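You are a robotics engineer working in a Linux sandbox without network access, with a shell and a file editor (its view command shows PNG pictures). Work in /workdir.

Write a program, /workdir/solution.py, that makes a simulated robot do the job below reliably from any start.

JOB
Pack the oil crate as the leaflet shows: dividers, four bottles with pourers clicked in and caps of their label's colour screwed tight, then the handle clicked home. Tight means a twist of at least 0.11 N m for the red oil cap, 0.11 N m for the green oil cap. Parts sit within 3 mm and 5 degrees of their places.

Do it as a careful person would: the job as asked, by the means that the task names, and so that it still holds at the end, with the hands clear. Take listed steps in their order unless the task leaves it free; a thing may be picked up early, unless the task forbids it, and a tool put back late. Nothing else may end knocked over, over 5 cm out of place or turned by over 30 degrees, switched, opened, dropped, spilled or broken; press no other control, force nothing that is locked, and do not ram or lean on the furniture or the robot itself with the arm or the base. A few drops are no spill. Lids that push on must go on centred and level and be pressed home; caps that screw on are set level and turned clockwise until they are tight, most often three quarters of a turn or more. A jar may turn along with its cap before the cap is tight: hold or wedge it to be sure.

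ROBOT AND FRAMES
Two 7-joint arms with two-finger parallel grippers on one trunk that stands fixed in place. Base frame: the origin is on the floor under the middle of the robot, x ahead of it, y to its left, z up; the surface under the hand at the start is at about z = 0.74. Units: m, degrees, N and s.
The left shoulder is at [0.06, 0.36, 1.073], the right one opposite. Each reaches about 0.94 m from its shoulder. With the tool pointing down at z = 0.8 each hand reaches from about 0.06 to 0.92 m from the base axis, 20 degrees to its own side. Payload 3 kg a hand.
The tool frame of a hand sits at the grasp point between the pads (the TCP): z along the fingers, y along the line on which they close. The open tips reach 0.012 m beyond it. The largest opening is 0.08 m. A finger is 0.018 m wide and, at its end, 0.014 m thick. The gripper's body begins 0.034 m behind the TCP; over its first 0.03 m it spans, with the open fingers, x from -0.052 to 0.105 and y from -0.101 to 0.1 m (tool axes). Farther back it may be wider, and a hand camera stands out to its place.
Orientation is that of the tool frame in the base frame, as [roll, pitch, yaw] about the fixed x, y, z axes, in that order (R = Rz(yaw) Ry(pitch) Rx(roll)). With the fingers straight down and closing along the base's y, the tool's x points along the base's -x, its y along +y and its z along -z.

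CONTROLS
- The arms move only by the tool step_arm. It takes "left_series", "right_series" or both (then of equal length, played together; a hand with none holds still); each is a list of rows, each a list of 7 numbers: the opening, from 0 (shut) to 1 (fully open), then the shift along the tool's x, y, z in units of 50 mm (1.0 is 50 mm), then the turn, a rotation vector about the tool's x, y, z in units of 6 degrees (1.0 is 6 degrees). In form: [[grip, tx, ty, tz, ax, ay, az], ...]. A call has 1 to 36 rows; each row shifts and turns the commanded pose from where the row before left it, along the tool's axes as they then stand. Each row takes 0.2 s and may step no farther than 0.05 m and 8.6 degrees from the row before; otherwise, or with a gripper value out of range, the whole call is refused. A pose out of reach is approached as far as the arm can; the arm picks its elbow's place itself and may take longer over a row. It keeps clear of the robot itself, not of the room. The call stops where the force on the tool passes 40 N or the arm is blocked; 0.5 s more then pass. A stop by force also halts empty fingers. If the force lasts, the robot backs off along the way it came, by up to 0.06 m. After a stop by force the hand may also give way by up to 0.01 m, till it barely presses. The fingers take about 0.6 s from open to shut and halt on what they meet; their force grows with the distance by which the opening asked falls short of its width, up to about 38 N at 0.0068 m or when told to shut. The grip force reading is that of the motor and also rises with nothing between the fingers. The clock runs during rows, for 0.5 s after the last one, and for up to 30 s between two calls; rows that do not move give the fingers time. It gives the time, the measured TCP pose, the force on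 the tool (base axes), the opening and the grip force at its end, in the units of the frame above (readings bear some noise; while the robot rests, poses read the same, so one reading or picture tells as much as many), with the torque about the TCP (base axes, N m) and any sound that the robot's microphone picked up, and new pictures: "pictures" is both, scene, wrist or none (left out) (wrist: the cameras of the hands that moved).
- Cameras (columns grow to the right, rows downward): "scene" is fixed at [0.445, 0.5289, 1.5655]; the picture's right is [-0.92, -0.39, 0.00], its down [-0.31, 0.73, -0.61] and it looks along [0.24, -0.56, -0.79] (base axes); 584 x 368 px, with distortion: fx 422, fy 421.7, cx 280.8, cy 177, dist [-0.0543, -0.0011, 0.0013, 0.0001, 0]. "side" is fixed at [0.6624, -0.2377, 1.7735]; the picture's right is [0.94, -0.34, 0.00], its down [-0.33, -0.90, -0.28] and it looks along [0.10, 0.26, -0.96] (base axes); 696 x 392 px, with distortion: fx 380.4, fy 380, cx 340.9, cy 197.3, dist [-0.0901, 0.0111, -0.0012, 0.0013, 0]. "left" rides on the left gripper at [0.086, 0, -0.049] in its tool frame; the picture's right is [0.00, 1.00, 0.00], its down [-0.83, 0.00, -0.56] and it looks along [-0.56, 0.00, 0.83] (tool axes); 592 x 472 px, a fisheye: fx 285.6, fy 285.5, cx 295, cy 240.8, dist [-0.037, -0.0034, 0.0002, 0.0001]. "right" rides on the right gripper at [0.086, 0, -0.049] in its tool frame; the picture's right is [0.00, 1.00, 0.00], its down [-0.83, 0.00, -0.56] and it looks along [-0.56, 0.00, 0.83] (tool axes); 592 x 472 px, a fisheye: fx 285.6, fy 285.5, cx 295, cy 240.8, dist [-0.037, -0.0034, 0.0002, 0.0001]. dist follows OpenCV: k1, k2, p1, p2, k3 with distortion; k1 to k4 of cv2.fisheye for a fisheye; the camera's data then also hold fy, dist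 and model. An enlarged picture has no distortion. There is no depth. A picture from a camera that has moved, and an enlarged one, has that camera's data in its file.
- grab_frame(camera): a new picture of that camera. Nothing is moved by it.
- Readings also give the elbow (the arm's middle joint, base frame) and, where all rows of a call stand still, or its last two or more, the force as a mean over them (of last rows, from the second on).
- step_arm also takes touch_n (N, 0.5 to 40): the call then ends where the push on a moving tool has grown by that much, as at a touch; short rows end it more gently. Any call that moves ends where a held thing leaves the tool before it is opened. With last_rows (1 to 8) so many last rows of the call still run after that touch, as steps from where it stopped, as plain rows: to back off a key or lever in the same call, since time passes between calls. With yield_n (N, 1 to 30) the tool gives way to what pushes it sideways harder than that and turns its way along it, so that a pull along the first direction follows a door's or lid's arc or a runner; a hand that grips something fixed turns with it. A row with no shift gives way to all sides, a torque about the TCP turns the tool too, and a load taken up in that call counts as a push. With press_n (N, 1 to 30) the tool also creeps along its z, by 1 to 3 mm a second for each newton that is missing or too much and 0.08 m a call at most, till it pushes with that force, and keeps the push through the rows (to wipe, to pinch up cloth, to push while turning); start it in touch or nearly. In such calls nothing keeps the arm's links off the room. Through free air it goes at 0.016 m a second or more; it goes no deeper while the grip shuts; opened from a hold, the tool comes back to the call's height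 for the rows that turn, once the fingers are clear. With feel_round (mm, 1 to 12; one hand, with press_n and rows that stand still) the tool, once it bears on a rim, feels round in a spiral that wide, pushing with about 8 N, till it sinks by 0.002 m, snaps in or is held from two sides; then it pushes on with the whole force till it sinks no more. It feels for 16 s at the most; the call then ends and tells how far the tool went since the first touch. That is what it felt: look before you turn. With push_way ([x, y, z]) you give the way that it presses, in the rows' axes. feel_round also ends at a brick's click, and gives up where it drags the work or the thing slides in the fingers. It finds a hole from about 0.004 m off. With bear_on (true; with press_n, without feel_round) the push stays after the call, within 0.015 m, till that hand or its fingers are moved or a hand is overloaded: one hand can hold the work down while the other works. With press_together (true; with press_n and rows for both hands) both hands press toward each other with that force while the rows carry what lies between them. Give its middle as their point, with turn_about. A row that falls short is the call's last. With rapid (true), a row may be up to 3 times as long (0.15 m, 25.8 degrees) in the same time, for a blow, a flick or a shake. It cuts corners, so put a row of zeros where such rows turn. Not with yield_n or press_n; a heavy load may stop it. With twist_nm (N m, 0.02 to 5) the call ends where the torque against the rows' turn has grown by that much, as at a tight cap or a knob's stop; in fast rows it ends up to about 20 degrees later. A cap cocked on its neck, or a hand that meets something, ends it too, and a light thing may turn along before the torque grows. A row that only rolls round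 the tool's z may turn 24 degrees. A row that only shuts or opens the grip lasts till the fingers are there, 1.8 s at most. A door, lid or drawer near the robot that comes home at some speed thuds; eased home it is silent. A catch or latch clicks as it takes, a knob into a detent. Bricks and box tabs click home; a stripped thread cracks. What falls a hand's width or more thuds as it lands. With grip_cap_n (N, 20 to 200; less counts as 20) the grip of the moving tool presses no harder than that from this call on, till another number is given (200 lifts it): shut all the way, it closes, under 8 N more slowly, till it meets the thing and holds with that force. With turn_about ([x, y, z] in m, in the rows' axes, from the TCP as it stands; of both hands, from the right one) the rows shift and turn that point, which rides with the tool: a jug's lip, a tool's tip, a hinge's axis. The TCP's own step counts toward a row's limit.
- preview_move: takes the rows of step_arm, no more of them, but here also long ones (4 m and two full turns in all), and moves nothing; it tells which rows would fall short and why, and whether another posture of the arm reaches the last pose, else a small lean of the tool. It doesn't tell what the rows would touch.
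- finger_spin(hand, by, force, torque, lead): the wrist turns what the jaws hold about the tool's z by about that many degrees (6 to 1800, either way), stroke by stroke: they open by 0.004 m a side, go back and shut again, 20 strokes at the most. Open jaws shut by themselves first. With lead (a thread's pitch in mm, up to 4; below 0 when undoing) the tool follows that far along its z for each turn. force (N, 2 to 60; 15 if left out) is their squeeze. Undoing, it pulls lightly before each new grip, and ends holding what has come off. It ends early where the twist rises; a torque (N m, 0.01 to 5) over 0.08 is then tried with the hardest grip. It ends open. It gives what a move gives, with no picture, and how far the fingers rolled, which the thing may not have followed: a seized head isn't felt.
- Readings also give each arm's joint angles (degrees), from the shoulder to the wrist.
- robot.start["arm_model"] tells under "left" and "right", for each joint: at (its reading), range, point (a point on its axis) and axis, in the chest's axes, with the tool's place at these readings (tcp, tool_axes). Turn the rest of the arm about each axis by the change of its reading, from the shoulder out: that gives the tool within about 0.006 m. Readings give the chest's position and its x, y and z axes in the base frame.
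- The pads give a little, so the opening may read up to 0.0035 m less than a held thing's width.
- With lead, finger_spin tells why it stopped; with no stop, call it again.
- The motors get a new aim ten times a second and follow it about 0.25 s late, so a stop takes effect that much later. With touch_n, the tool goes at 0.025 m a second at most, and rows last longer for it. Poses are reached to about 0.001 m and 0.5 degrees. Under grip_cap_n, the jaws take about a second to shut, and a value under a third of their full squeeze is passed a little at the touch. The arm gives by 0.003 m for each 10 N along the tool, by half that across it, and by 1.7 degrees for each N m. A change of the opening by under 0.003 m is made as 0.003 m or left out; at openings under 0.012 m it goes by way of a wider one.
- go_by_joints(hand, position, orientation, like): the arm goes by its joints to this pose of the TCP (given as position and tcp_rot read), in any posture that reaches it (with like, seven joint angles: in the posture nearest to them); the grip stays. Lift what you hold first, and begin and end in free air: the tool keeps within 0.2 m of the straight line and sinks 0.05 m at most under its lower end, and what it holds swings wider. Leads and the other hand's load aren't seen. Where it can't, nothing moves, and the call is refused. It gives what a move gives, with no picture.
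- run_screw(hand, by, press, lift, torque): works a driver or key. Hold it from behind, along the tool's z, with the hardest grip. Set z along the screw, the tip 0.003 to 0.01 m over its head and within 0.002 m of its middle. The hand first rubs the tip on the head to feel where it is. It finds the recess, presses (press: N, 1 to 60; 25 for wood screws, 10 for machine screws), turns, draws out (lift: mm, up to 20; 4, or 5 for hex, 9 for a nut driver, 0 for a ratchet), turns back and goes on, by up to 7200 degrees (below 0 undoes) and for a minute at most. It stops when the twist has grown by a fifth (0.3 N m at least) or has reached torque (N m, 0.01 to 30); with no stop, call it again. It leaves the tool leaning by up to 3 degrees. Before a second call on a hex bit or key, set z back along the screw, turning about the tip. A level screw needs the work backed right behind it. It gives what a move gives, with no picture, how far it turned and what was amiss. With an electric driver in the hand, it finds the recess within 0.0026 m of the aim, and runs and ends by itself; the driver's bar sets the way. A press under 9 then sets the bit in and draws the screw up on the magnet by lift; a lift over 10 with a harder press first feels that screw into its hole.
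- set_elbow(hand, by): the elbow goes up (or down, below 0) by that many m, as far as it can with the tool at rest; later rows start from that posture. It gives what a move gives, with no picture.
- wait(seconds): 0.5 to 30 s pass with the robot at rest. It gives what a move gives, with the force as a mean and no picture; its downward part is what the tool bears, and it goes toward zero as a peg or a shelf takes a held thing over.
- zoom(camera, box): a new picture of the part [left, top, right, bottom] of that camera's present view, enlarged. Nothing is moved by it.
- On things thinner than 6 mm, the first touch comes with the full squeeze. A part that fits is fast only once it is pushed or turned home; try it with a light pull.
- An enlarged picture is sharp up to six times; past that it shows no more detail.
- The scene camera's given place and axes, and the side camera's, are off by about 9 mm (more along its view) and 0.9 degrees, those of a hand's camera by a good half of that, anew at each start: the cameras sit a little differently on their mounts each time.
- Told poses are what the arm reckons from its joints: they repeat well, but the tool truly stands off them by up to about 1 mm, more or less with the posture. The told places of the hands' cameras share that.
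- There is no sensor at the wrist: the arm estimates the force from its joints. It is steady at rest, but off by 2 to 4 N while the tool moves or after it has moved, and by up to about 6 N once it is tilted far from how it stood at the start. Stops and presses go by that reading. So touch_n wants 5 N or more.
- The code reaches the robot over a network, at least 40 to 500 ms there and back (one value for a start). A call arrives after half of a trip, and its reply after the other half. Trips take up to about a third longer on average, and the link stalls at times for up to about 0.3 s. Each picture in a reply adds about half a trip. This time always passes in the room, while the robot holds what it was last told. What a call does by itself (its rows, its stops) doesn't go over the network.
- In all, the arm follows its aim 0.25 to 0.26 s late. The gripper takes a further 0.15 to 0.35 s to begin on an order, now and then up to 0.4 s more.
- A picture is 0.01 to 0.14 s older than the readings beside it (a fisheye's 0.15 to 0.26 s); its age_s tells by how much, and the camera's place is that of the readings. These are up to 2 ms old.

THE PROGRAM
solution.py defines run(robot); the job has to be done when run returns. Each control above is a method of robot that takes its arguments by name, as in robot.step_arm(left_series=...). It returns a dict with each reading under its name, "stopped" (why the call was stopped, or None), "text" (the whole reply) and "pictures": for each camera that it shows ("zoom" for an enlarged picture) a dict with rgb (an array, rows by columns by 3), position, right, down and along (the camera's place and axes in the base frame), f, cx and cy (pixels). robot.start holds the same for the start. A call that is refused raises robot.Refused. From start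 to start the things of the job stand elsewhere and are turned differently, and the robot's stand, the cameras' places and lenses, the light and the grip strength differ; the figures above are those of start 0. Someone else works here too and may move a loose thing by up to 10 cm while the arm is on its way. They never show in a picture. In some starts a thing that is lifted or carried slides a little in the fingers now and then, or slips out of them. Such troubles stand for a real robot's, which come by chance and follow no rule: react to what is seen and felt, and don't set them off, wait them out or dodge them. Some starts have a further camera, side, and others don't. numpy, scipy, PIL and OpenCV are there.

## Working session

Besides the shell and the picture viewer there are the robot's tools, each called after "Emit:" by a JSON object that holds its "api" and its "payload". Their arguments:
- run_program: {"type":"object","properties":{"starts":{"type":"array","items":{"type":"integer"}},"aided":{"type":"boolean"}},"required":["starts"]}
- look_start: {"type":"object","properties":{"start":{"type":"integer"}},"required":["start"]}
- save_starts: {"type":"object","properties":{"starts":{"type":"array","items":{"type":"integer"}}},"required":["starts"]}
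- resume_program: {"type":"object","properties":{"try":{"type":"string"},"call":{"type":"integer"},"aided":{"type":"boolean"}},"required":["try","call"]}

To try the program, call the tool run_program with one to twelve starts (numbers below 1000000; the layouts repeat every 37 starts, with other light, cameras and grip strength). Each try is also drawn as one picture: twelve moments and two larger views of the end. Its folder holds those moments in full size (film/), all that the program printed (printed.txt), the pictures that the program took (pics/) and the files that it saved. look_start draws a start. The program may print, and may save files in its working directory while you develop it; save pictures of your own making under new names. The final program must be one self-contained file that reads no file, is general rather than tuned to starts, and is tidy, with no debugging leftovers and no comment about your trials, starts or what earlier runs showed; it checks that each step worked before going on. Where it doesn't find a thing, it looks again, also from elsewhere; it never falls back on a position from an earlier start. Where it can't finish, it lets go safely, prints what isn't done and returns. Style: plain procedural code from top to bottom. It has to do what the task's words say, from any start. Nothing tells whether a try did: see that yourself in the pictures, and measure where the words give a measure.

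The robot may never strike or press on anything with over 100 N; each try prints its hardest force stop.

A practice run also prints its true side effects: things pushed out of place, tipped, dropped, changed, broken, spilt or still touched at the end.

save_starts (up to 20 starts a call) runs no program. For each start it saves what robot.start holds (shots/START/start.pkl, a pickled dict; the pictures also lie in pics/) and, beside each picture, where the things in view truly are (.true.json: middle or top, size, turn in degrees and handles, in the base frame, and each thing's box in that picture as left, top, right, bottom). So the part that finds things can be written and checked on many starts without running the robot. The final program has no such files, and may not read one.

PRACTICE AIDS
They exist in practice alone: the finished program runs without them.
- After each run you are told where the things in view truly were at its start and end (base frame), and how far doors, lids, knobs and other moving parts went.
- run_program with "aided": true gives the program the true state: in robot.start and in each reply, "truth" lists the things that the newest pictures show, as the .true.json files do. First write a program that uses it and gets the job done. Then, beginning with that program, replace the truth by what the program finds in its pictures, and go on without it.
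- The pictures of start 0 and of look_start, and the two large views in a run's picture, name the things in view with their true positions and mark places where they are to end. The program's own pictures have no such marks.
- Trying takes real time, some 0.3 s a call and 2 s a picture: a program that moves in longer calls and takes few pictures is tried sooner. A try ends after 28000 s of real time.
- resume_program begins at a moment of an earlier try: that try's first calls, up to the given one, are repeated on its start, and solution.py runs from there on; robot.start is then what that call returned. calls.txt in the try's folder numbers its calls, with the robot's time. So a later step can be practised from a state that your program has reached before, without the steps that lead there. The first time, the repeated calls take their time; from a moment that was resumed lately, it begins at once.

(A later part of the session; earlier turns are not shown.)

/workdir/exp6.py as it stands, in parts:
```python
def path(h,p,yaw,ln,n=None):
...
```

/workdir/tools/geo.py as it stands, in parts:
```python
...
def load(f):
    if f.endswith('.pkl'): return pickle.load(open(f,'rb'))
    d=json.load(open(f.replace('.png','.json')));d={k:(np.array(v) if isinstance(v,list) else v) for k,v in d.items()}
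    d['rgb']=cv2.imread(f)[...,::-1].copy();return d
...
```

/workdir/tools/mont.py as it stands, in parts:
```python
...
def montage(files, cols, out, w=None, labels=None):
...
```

```bash
cd /workdir; ls; cat lib0.py; cat tools/geo.py tools/tr.py tools/mont.py; cat exp6.py
```

```text
exp1.py
exp2.py
exp3.py
exp4.py
exp5.py
exp6.py
lib0.py
pics
runs
shots
solution.py
start0
tools
view
import numpy as np, cv2, pickle, time
from scipy.spatial.transform import Rotation as Rot
def Rm(rpy): return Rot.from_euler('xyz',rpy,degrees=True).as_matrix()
def down(yaw): return Rm([180,0,180+yaw])
class S: pass
def setup(robot):
    S.r=robot; S.last=robot.start; S.grip={'left':1.0,'right':1.0}
    S.st=dict(robot.start)
def upd(r):
    S.last=r; S.st.update(r); return r
def pose(h): return np.array(S.st[h+'_position']),Rm(S.st[h+'_tcp_rot'])
def rows_to(p0,R0,p1,R1,g,step=0.04,ang=7.5,nmin=1):
    rv=Rot.from_matrix(R0.T@R1).as_rotvec()
    n=int(max(nmin,np.ceil(np.linalg.norm(p1-p0)/step),np.ceil(np.degrees(np.linalg.norm(rv))/ang)))
    out=[];R=R0
    for i in range(n):
        d=R.T@((p1-p0)/n)/0.05
        out.append([g,*d,*(np.degrees(rv)/n/6)])
        R=R@Rot.from_rotvec(rv/n).as_matrix()
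    return [[float(x) for x in r] for r in out]
def move(h,p,R=None,g=None,step=0.04,ang=7.5,**kw):
    p0,R0=pose(h)
    if R is None:R=R0
    if g is not None:S.grip[h]=g
    rows=rows_to(p0,R0,np.array(p,float),R,S.grip[h],step,ang)
    for i in range(0,len(rows),36):
        r=upd(S.r.step_arm(**{h+'_series':rows[i:i+36]},**kw))
        if r['stopped']: print('STOP',r['stopped']);break
    return r
def grip(h,g,n=1,**kw):
    S.grip[h]=g
    return upd(S.r.step_arm(**{h+'_series':[[g,0,0,0,0,0,0]]*n},**kw))
CAM=np.array([0.086,0,-0.049]); CR=np.array([[0,1,0],[-0.8276,0,-0.5614],[-0.5614,0,0.8276]]).T
def campose(c,target,yaw):
    "tool pose putting camera at c looking at target; picture's down toward horizontal dir yaw"
    a=np.array(target,float)-np.array(c,float);a/=np.linalg.norm(a)
    rt=np.array([-np.sin(np.radians(yaw)),np.cos(np.radians(yaw)),0]);rt-=a*(rt@a);rt/=np.linalg.norm(rt)
    Rc=np.column_stack([rt,np.cross(a,rt),a]);R=Rc@CR.T
    return np.array(c)-R@CAM,R
def save(name,pic):
    cv2.imwrite(name+'.png',pic['rgb'][...,::-1]); pickle.dump(pic,open(name+'.pkl','wb'))
def project(pic,P):
    P=np.atleast_2d(np.array(P,float)); d=P-pic['position']
    x,y,z=d@pic['right'],d@pic['down'],d@pic['along']
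    if pic.get('model')=='fisheye':
        r=np.hypot(x,y)+1e-12;th=np.arctan2(r,z);k=pic['dist']
        td=th*(1+k[0]*th**2+k[1]*th**4+k[2]*th**6+k[3]*th**8)
        u,v=x/r*td,y/r*td
    else:
        u,v=x/z,y/z
        if 'dist' in pic:
            k=pic['dist'];r2=u*u+v*v;s=1+k[0]*r2+k[1]*r2**2+k[4]*r2**3
            u,v=u*s+2*k[2]*u*v+k[3]*(r2+2*u*u),v*s+k[2]*(r2+2*v*v)+2*k[3]*u*v
    return np.stack([pic['cx']+pic['f']*u,pic['cy']+pic.get('fy',pic['f'])*v],-1)
def zoom_at(h,P,half,name=None,pic=None):
    if pic is None: pic=S.r.grab_frame(camera=h)['pictures'][h]
    u,v=project(pic,P)[0]
    H,W=pic['rgb'].shape[:2];u=np.clip(u,half,W-half);v=np.clip(v,half,H-half)
    z=S.r.zoom(camera=h,box=[int(u-half),int(v-half),int(u+half),int(v+half)])['pictures']['zoom']
    if name: save(name,z)
    return z

def lean(deg,yaw=0,az=0):
    return Rot.from_rotvec(np.radians(deg)*np.array([np.sin(np.radians(az)),-np.cos(np.radians(az)),0])).as_matrix()@down(yaw)
def things(name,T=None):
    return [t for t in (T or S.T) if name in t['name']]
def alltruth(r):
    t=r['truth']
    return t['things'] if isinstance(t,dict) else t
def brief(r,h,tag=''):
    print(tag,'t',r['clock'],r[h+'_position'],r[h+'_tcp_rot'],'F',r[h+'_wrist_force'],'T',r[h+'_torque'],'w',r[h+'_gripper_width'],r[h+'_grip_force'],[e[:150] for e in extra(r)])
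def extra(r):
    return [l for l in r['text'].split('\n') if not l.startswith(('clock','left_','right_','chest','left joints','right joints'))]
def wrap(a,p=360): return (a+p/2)%p-p/2
def uv(a): return np.array([np.cos(np.radians(a)),np.sin(np.radians(a)),0])
SH={'left':np.array([0.06,0.36,1.073]),'right':np.array([0.06,-0.36,1.073])}
def azim(h,p): d=np.array(p)-SH[h]; return np.degrees(np.arctan2(d[1],d[0]))
def ycentre(h,p): return azim(h,p)+(-45 if h=='left' else 45)
def rot(yaw,ln=(0,0)): return Rot.from_rotvec(np.radians([ln[1],-ln[0],0])).as_matrix()@down(yaw)
def split(h):
    p,R=pose(h); z=R[:,2]; t=np.degrees(np.arccos(np.clip(-z[2],-1,1))); n=np.hypot(z[0],z[1])+1e-12
    ln=t*z[:2]/n; D=rot(0,ln)@down(0).T; x=-(D.T@R)[:,0]; c=ycentre(h,p)
    return p,c+wrap(np.degrees(np.arctan2(x[1],x[0]))-c),ln
def near(h,p,yaw,period,pref=None):
    c=ycentre(h,p); pref=c if pref is None else pref
    return min([y for y in yaw+period*np.arange(-12,13) if abs(y-c)<155],key=lambda y:abs(y-pref))
def send(h,rows,**kw):
    for i in range(0,len(rows),36):
        r=upd(S.r.step_arm(**{h+'_series':rows[i:i+36]},**kw))
        if r['stopped']: break
    return r
def go(h,p,yaw=None,ln=(0,0),g=None,step=0.035,ang=7.5,**kw):
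    p0,y0,l0=split(h); p=np.array(p,float); ln=np.array(ln,float); yaw=y0 if yaw is None else yaw
    if g is not None:S.grip[h]=g
    n=int(max(1,np.ceil(np.linalg.norm(p-p0)/step),np.ceil(np.hypot(yaw-y0,np.linalg.norm(ln-l0))/ang)))
    rows=[];pp,RR=pose(h)
    for t in np.arange(1,n+1)/n:
        q,Q=p0+(p-p0)*t,rot(y0+(yaw-y0)*t,l0+(ln-l0)*t)
        rows+=rows_to(pp,RR,q,Q,S.grip[h],1,90);pp,RR=q,Q
    r=send(h,rows,**kw)
    if r['stopped']:print('STOP',h,r['stopped'])
    return r
def shift(h,d,turn=0,n=None,**kw):
    p,R=pose(h);n=n or int(np.ceil(np.linalg.norm(d)/0.03+1e-9))
    return send(h,rows_to(p,R,p+d,Rot.from_euler('z',turn,degrees=True).as_matrix()@R,S.grip[h],nmin=n),**kw)
def tru(cam='side'):
    S.T=S.r.grab_frame(camera=cam)['truth'];return S.T
def nearest(name,p): return min(things(name),key=lambda t:np.linalg.norm(np.array(t['centre'][:2])-np.array(p)[:2]))
def V(*a): return np.array(a,float)
def at(p,z): return V(p[0],p[1],z)
import sys,pickle,json,numpy as np,cv2
sys.path.insert(0,'/workdir'); sys.path.insert(0,'/workdir/tools')
from lib0 import project
from mont import montage
def load(f):
    if f.endswith('.pkl'): return pickle.load(open(f,'rb'))
    d=json.load(open(f.replace('.png','.json')));d={k:(np.array(v) if isinstance(v,list) else v) for k,v in d.items()}
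    d['rgb']=cv2.imread(f)[...,::-1].copy();return d
def ortho(pic,z,x0,x1,y0,y1,res=0.001,grid=0.05):
    "picture: up = +x, left = +y"
    xs=np.arange(x1,x0,-res);ys=np.arange(y1,y0,-res)
    X,Y=np.meshgrid(xs,ys,indexing='ij')
    uv=project(pic,np.stack([X.ravel(),Y.ravel(),np.full(X.size,z)],1)).astype(np.float32).reshape(*X.shape,2)
    im=cv2.remap(pic['rgb'][...,::-1].copy(),uv[...,0],uv[...,1],cv2.INTER_CUBIC)
    if grid:
        for x in np.arange(np.ceil(x0/grid),x1/grid)*grid:
            r=int((x1-x)/res);cv2.line(im,(0,r),(8,r),(255,255,0),1);cv2.putText(im,'%d'%round(x*1000),(10,r+4),0,0.35,(255,255,0))
        for y in np.arange(np.ceil(y0/grid),y1/grid)*grid:
            c=int((y1-y)/res);cv2.line(im,(c,im.shape[0]-8),(c,im.shape[0]),(255,255,0),1);cv2.putText(im,'%d'%round(y*1000),(c-10,im.shape[0]-12),0,0.35,(255,255,0))
    return im
import json,glob,pickle,numpy as np
def truth(s):
    T={}
    for f in glob.glob(f'/workdir/shots/{s}/pics/*.true.json'):
        for t in json.load(open(f))['things']:
            T[(t['name'],tuple(t['centre']))]=t
    return [T[k] for k in sorted(T)]
import sys, cv2, numpy as np
def montage(files, cols, out, w=None, labels=None):
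    ims=[cv2.imread(f) if isinstance(f,str) else f for f in files]
    if w: ims=[cv2.resize(i,(w,int(i.shape[0]*w/i.shape[1])),interpolation=cv2.INTER_AREA if w<i.shape[1] else cv2.INTER_CUBIC) for i in ims]
    H=max(i.shape[0] for i in ims); W=max(i.shape[1] for i in ims)
    rows=(len(ims)+cols-1)//cols
    M=np.zeros((rows*H,cols*W,3),np.uint8)
    for k,i in enumerate(ims):
        r,c=divmod(k,cols); M[r*H:r*H+i.shape[0],c*W:c*W+i.shape[1]]=i
        t=labels[k] if labels else (files[k].split('/')[-1] if isinstance(files[k],str) else str(k))
        cv2.putText(M,str(t),(c*W+4,r*H+16),0,0.5,(0,255,255),1)
    cv2.imwrite(out,M)
if __name__=='__main__':
    montage(sys.argv[4:],int(sys.argv[2]),sys.argv[1],int(sys.argv[3]) or None)
def path(h,p,yaw,ln,n=None):
    p0,y0,l0=split(h); p=np.array(p,float); ln=np.array(ln,float)
    need=int(max(1,np.ceil(np.linalg.norm(p-p0)/0.045),np.ceil(np.hypot(yaw-y0,np.linalg.norm(ln-l0))/8.0)))
    if n is None:return need
    rows=[];pp,RR=pose(h)
    for t in np.arange(1,n+1)/n:
        q,Q=p0+(p-p0)*t,rot(y0+(yaw-y0)*t,l0+(ln-l0)*t)
        rows+=rows_to(pp,RR,q,Q,S.grip[h],1,90);pp,RR=q,Q
    return rows+[[S.grip[h],0,0,0,0,0,0]]*2
VIEWS=[(0.66,0.02,1.03,-75,(0,0)),(0.60,0.0,1.03,0,(-15,0)),(0.80,0,1.03,0,(12,0)),(0.70,-0.04,1.03,80,(0,-15)),(0.76,0,1.03,170,(0,0))]
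def run(robot):
    setup(robot); S.T=robot.start['truth'];out={'views':[],'truth':S.T,'close':[]}
    for x,dy,z,yaw,ln in VIEWS:
        G={'left':([x,0.18+dy,z],-yaw,(ln[0],ln[1])),'right':([x,-0.32-dy,z],yaw,(ln[0],-ln[1]))}
        n=max(path(h,*g) for h,g in G.items())
        r=upd(robot.step_arm(**{h+'_series':path(h,*g,n) for h,g in G.items()},pictures='wrist'))
        print(r['clock'],r['stopped'],r['left_position'],r['right_position'],r['left_joint angles'][6],r['right_joint angles'][6],extra(r))
        for h in G: out['views'].append((h,r['pictures'][h],r[h+'_position'],r[h+'_tcp_rot']))
    S.T=r['truth']+S.T
    c=V(*things('gift')[0]['centre'])
    h=min(SH,key=lambda h:np.linalg.norm(SH[h]-c));o='left' if h=='right' else 'right'
    go(o,SH[o]+[0.4,0,0.03],0)
    y=azim(h,c);go(h,at(c,1.03)+uv(y)*0.0,y);go(h,at(c,0.93)+uv(y)*0.0,y);grip(h,1,2)
    pic=robot.grab_frame(camera=h)['pictures'][h]
    out['close'].append((h,pic,zoom_at(h,at(c,0.8),130,None,pic),zoom_at(h,pose(h)[0],170,None,pic),S.st[h+'_position'],S.st[h+'_tcp_rot']))
    pickle.dump(out,open('survey.pkl','wb'))
```

View /workdir/start0/pics/000_scene.png

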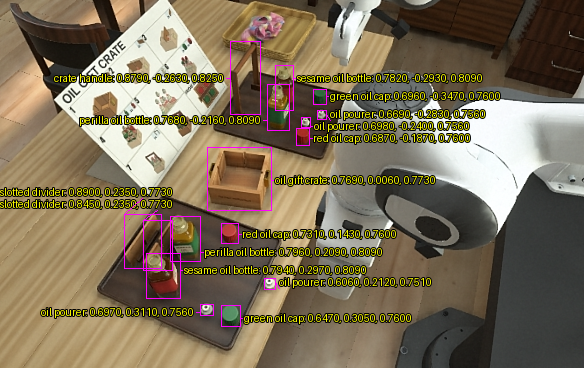

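```bash
cd /workdir; cat > /tmp/v.py <<'E'
import sys; sys.path.insert(0,'tools')
from geo import *
d=pickle.load(open('runs/014_start0/survey.pkl','rb'))
montage([v[1]['rgb'][...,::-1].copy() for v in d['views']],4,'view/sv0.png',480)
print(d['views'][0][1].keys()); 
for t in d['truth']: print(t)
E
python3 /tmp/v.py | cut -c1-330 | head -24
```

```text
dict_keys(['position', 'right', 'down', 'along', 'f', 'cx', 'cy', 'fy', 'dist', 'model', 'age_s', 'rgb'])
{'name': 'oil gift crate', 'centre': [0.769, 0.006, 0.773], 'size': [0.141, 0.12, 0.066], 'yaw': 13.0, 'tilt': 0, 'foot_top_z': [0.74, 0.806]}
{'name': 'slotted divider', 'centre': [0.845, 0.235, 0.773], 'size': [0.108, 0.005, 0.056], 'yaw': -90.0, 'tilt': 0, 'foot_top_z': [0.745, 0.801]}
{'name': 'slotted divider', 'centre': [0.89, 0.235, 0.773], 'size': [0.108, 0.005, 0.056], 'yaw': -90.0, 'tilt': 180, 'foot_top_z': [0.745, 0.801]}
{'name': 'sesame oil bottle', 'centre': [0.794, 0.297, 0.809], 'size': [0.047, 0.047, 0.128], 'yaw': -57.0, 'tilt': 0, 'foot_top_z': [0.745, 0.873]}
{'name': 'sesame oil bottle', 'centre': [0.782, -0.293, 0.809], 'size': [0.047, 0.047, 0.128], 'yaw': -61.0, 'tilt': 0, 'foot_top_z': [0.745, 0.873]}
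{'name': 'perilla oil bottle', 'centre': [0.796, 0.209, 0.809], 'size': [0.047, 0.047, 0.128], 'yaw': 26.0, 'tilt': 0, 'foot_top_z': [0.745, 0.873]}
{'name': 'perilla oil bottle', 'centre': [0.768, -0.216, 0.809], 'size': [0.047, 0.047, 0.128], 'yaw': -88.0, 'tilt': 0, 'foot_top_z': [0.745, 0.873]}
{'name': 'oil pourer', 'centre': [0.697, 0.311, 0.756], 'size': [0.022, 0.022, 0.023], 'yaw': 63.0, 'tilt': 0, 'foot_top_z': [0.745, 0.768]}
{'name': 'red oil cap', 'centre': [0.731, 0.143, 0.76], 'size': [0.032, 0.032, 0.03], 'yaw': -2.0, 'tilt': 0, 'foot_top_z': [0.745, 0.775]}
{'name': 'oil pourer', 'centre': [0.669, -0.283, 0.756], 'size': [0.022, 0.022, 0.023], 'yaw': 30.0, 'tilt': 0, 'foot_top_z': [0.745, 0.768]}
{'name': 'red oil cap', 'centre': [0.687, -0.187, 0.76], 'size': [0.032, 0.032, 0.03], 'yaw': 29.0, 'tilt': 0, 'foot_top_z': [0.745, 0.775]}
{'name': 'oil pourer', 'centre': [0.606, 0.212, 0.751], 'size': [0.022, 0.022, 0.023], 'yaw': 109.0, 'tilt': 0, 'foot_top_z': [0.74, 0.763]}
{'name': 'green oil cap', 'centre': [0.647, 0.305, 0.76], 'size': [0.032, 0.032, 0.03], 'yaw': -5.0, 'tilt': 0, 'foot_top_z': [0.745, 0.775]}
{'name': 'oil pourer', 'centre': [0.698, -0.24, 0.756], 'size': [0.022, 0.022, 0.023], 'yaw': -88.0, 'tilt': 0, 'foot_top_z': [0.745, 0.768]}
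{'name': 'green oil cap', 'centre': [0.696, -0.347, 0.76], 'size': [0.032, 0.032, 0.03], 'yaw': 168.0, 'tilt': 0, 'foot_top_z': [0.745, 0.775]}
{'name': 'crate handle', 'centre': [0.879, -0.263, 0.825], 'size': [0.132, 0.018, 0.16], 'yaw': -88.0, 'tilt': 0, 'foot_top_z': [0.745, 0.905]}
```

View /workdir/view/sv0.png

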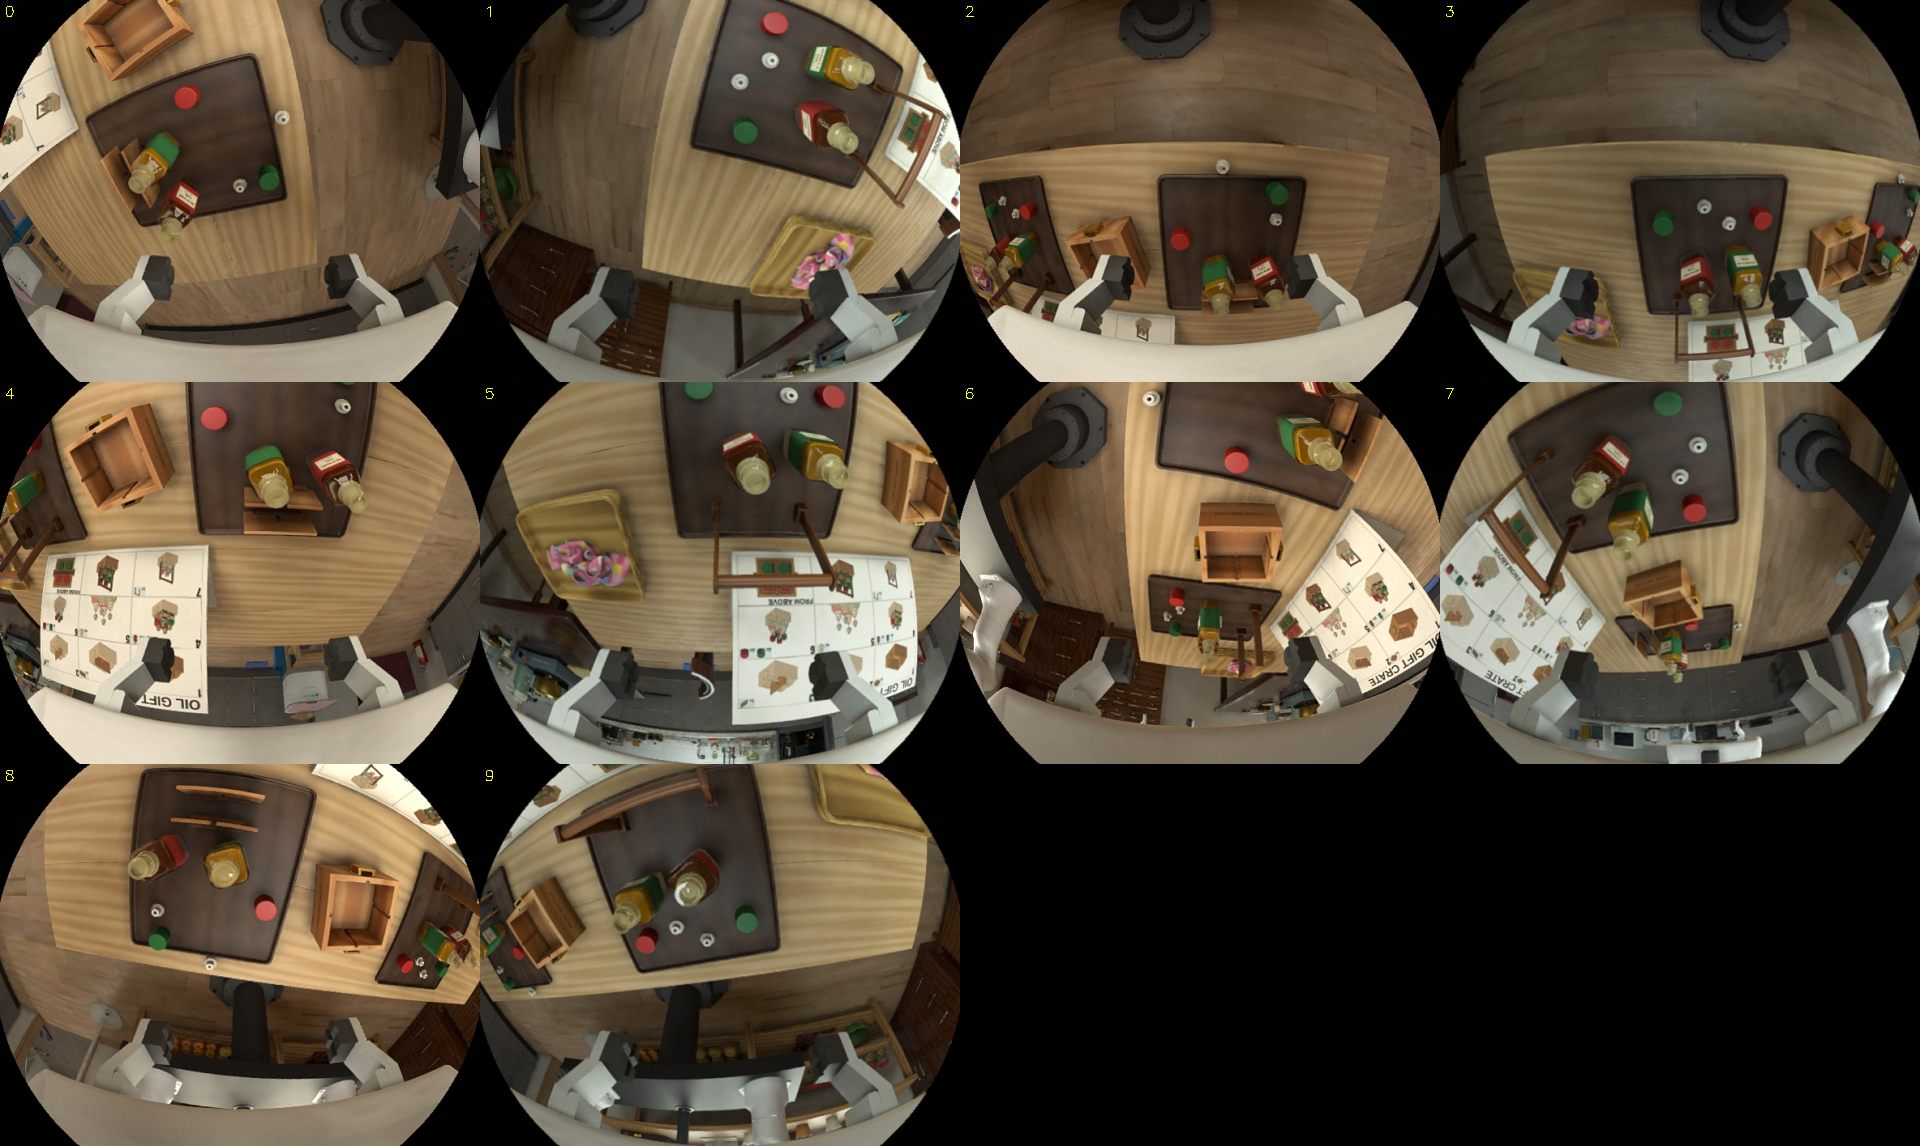

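```bash
cd /workdir; cat > /tmp/v.py <<'E'
import sys; sys.path.insert(0,'tools')
from geo import *
ims=[]
for s in [0,3,7,11]:
    d=pickle.load(open(f'runs/014_start{s}/survey.pkl','rb'))
    c=d['close'][0]
    ims+=[c[i]['rgb'][...,::-1].copy() for i in (1,2,3)]
    print(c[0],c[4],c[5],{k:v for k,v in c[2].items() if k!='rgb'})
montage(ims,6,'view/cl0.png',None)
E
python3 /tmp/v.py | cut -c1-500
```

```text
left [0.7694, 0.0065, 0.9308] [179.7, -0.1, 153.3] {'position': array([0.6931, 0.0451, 0.9788]), 'right': array([0.4487, 0.8937, 0.0042]), 'down': array([ 0.7389, -0.3736,  0.5608]), 'along': array([ 0.5027, -0.2485, -0.8279]), 'f': 502.3, 'cx': 304.2, 'cy': 406.7, 'age_s': 0.237}
right [0.5796, -0.1505, 0.9309] [-179.9, 0.3, -157.6] {'position': array([ 0.5   , -0.1834,  0.9793]), 'right': array([-0.3814,  0.9244, -0.0022]), 'down': array([0.761 , 0.3153, 0.567 ]), 'along': array([ 0.5247,  0.2146, -0.8237]), 'f': 500.1, 'cx': 293.1, 'cy': 411.1, 'age_s': 0.198}
right [0.6451, -0.1458, 0.9297] [179.9, -0.1, -159.7] {'position': array([ 0.5642, -0.1754,  0.9789]), 'right': array([-0.3484,  0.9373, -0.    ]), 'down': array([0.7756, 0.2884, 0.5615]), 'along': array([ 0.5264,  0.1956, -0.8275]), 'f': 502.3, 'cx': 298.7, 'cy': 406.2, 'age_s': 0.243}
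right [0.793, -0.0875, 0.9303] [-179.8, 0.2, -159.4] {'position': array([ 0.7122, -0.1179,  0.9791]), 'right': array([-0.3525,  0.9358, -0.0028]), 'down': array([0.7717, 0.2924, 0.5648]), 'along': array([ 0.5294,  0.1968, -0.8252]), 'f': 501.1, 'cx': 298.7, 'cy': 408.5, 'age_s': 0.211}
```

View /workdir/view/cl0.png

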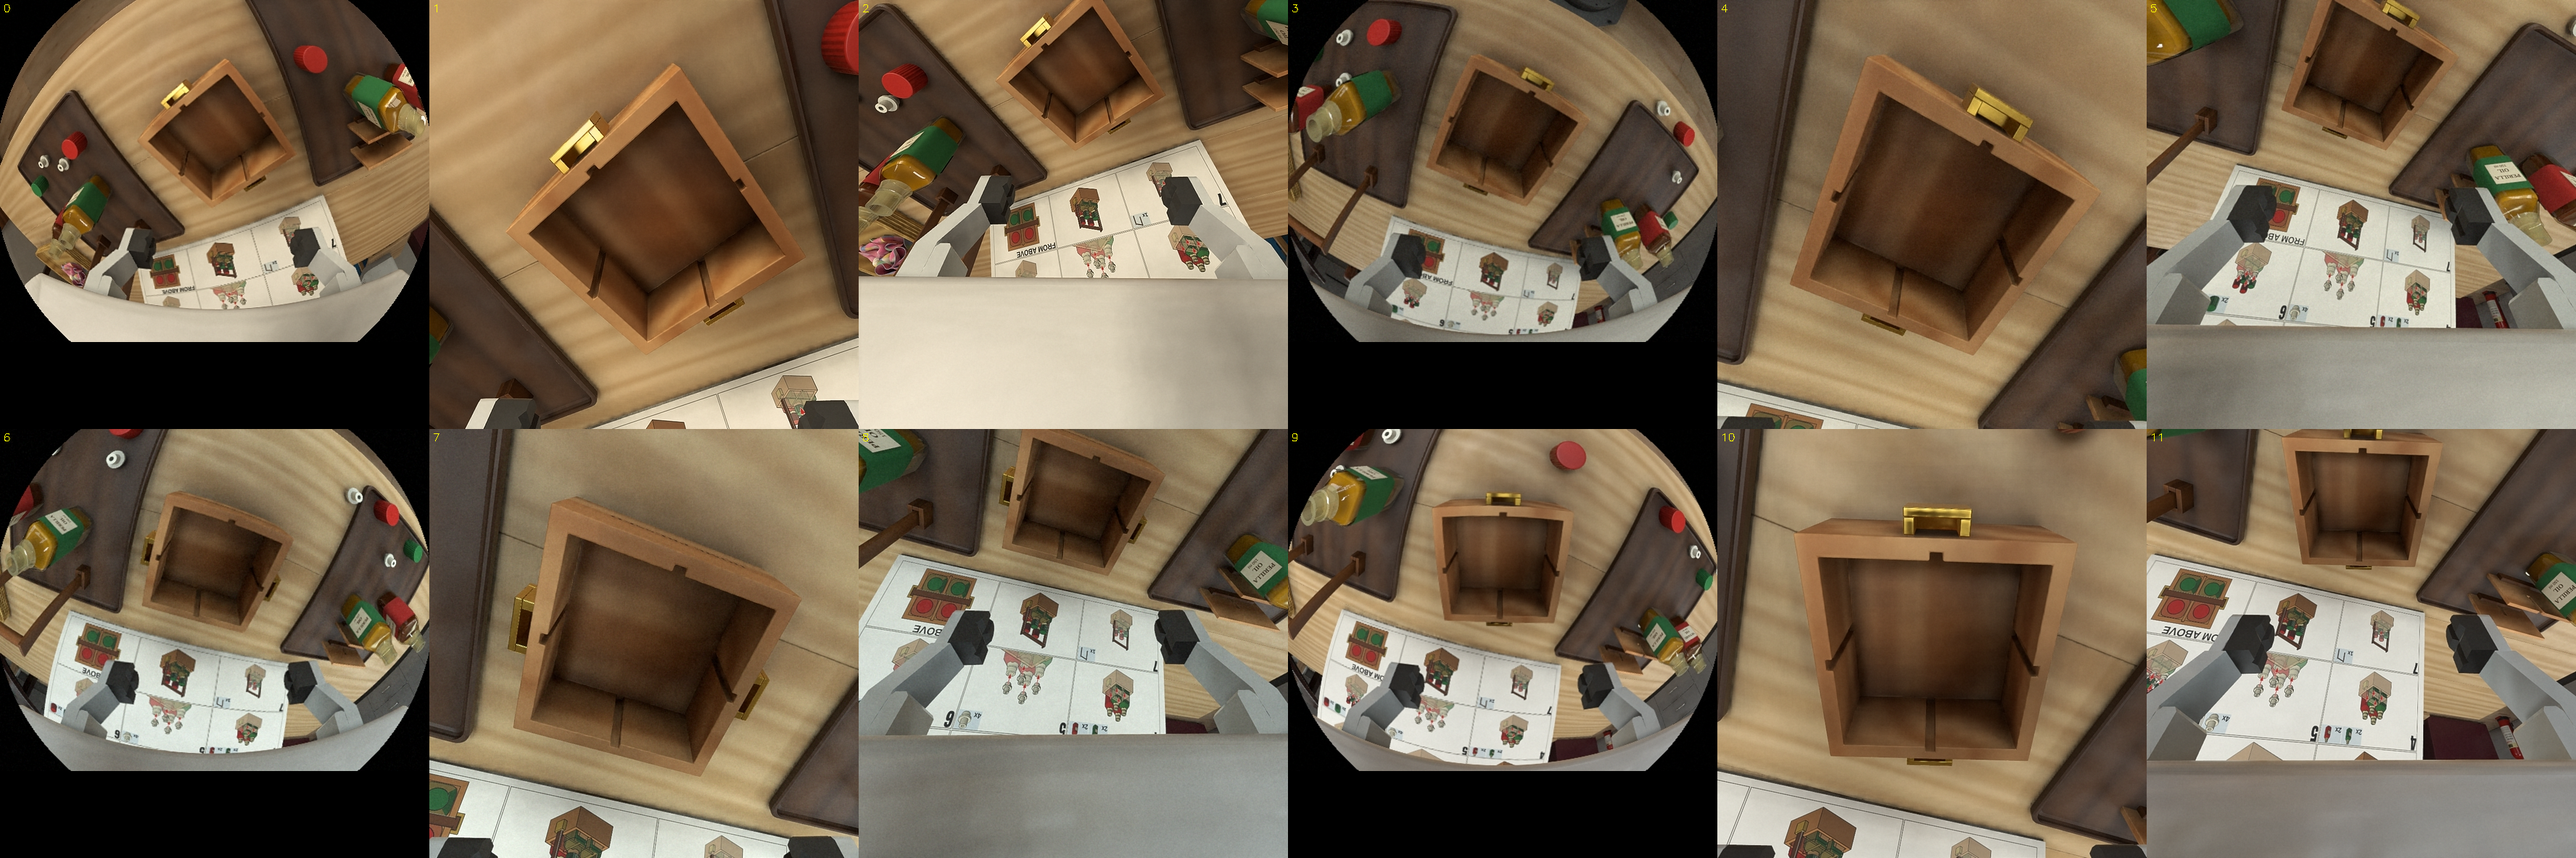

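```bash
cd /workdir; cat > /tmp/v.py <<'E'
import sys; sys.path.insert(0,'tools')
from geo import *
ims=[]
for s in [1,2,4,6,8,9]:
    d=pickle.load(open(f'runs/014_start{s}/survey.pkl','rb'))
    c=d['close'][0]
    im=c[3]['rgb'][200:420,:,::-1].copy()
    ims.append(cv2.resize(im,None,fx=1.6,fy=1.6,interpolation=cv2.INTER_CUBIC))
montage(ims,2,'view/cl0.png',None)
E
python3 /tmp/v.py | cut -c1-500; ls runs/004_start0 runs/005_start5 runs/008_start5 runs/009_start20 runs/010_start20 runs/011_start20 runs/012_start20 runs/013_start20 | tr '\n' ' '
```

```text
runs/004_start0: bot.pkl bot.png calls.txt cap.pkl cap.png div.pkl div.png film film.png l0.pkl l0.png l1.pkl l1.png leaf0.pkl leaf0.png leaf1.pkl leaf1.png leaf2.pkl leaf2.png leaf3.pkl leaf3.png leaf4.pkl leaf4.png leaf5.pkl leaf5.png leaf6.pkl leaf6.png leaf7.pkl leaf7.png leaf8.pkl leaf8.png leaf9.pkl leaf9.png pics pour.pkl pour.png printed.txt solution.py  runs/005_start5: calls.txt film film.png han.pkl han.png han1.pkl han1.png han2.pkl han2.png han3.pkl han3.png leaf0.pkl leaf0.png leaf1.pkl leaf1.png leaf2.pkl leaf2.png leaf3.pkl leaf3.png leaf4.pkl leaf4.png pics printed.txt r.pkl r.png r0.pkl r0.png r1.pkl r1.png solution.py  runs/008_start5: calls.txt div0.pkl div0.png div0b.pkl div0b.png div0c.pkl div0c.png div1.pkl div1.png div1b.pkl div1b.png div1c.pkl div1c.png film film.png perilla.pkl perilla.png pics printed.txt sesame.pkl sesame.png solution.py  runs/009_start20: calls.txt div0.pkl div0.png div0c.pkl div0c.png div0cz.pkl div0cz.png div0z.pkl div0z.png div1.pkl div1.png div1c.pkl div1c.png div1cz.pkl div1cz.png div1z.pkl div1z.png film film.png leftperilla.pkl leftperilla.png leftperillaz.pkl leftperillaz.png leftsesame.pkl leftsesame.png leftsesamez.pkl leftsesamez.png pics printed.txt rightperilla.pkl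 rightperilla.png rightperillaz.pkl rightperillaz.png rightsesame.pkl rightsesame.png rightsesamez.pkl rightsesamez.png solution.py  runs/010_start20: calls.txt film film.png leftp0.pkl leftp0.png leftp0c.pkl leftp0c.png leftp0cz.pkl leftp0cz.png leftp0z.pkl leftp0z.png leftp1.pkl leftp1.png leftp1c.pkl leftp1c.png leftp1cz.pkl leftp1cz.png leftp1z.pkl leftp1z.png pics printed.txt rightp0.pkl rightp0.png rightp0c.pkl rightp0c.png rightp0cz.pkl rightp0cz.png rightp0z.pkl rightp0z.png rightp1.pkl rightp1.png rightp1c.pkl rightp1c.png rightp1cz.pkl rightp1cz.png rightp1z.pkl rightp1z.png solution.py  runs/011_start20: calls.txt film film.png leftc0.pkl leftc0.png leftc0c.pkl leftc0c.png leftc0cz.pkl leftc0cz.png leftc0z.pkl leftc0z.png leftc1.pkl leftc1.png leftc1c.pkl leftc1c.png leftc1cz.pkl leftc1cz.png leftc1z.pkl leftc1z.png pics printed.txt rightc0.pkl rightc0.png rightc0c.pkl rightc0c.png rightc0cz.pkl rightc0cz.png rightc0z.pkl rightc0z.png rightc1.pkl rightc1.png rightc1c.pkl rightc1c.png rightc1cz.pkl rightc1cz.png rightc1z.pkl rightc1z.png solution.py  runs/012_start20: calls.txt caps.pkl caps.png capsz.pkl capsz.png film film.png h0.pkl h0.png h0z.pkl h0z.png h1.pkl h1.png h1z.pkl h1z.png h2.pkl h2.png h2z.pkl h2z.png pics printed.txt solution.py  runs/013_start20: calls.txt film film.png h3.pkl h3.png h3z.pkl h3z.png h4.pkl h4.png h4z.pkl h4z.png pics printed.txt solution.py 
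```

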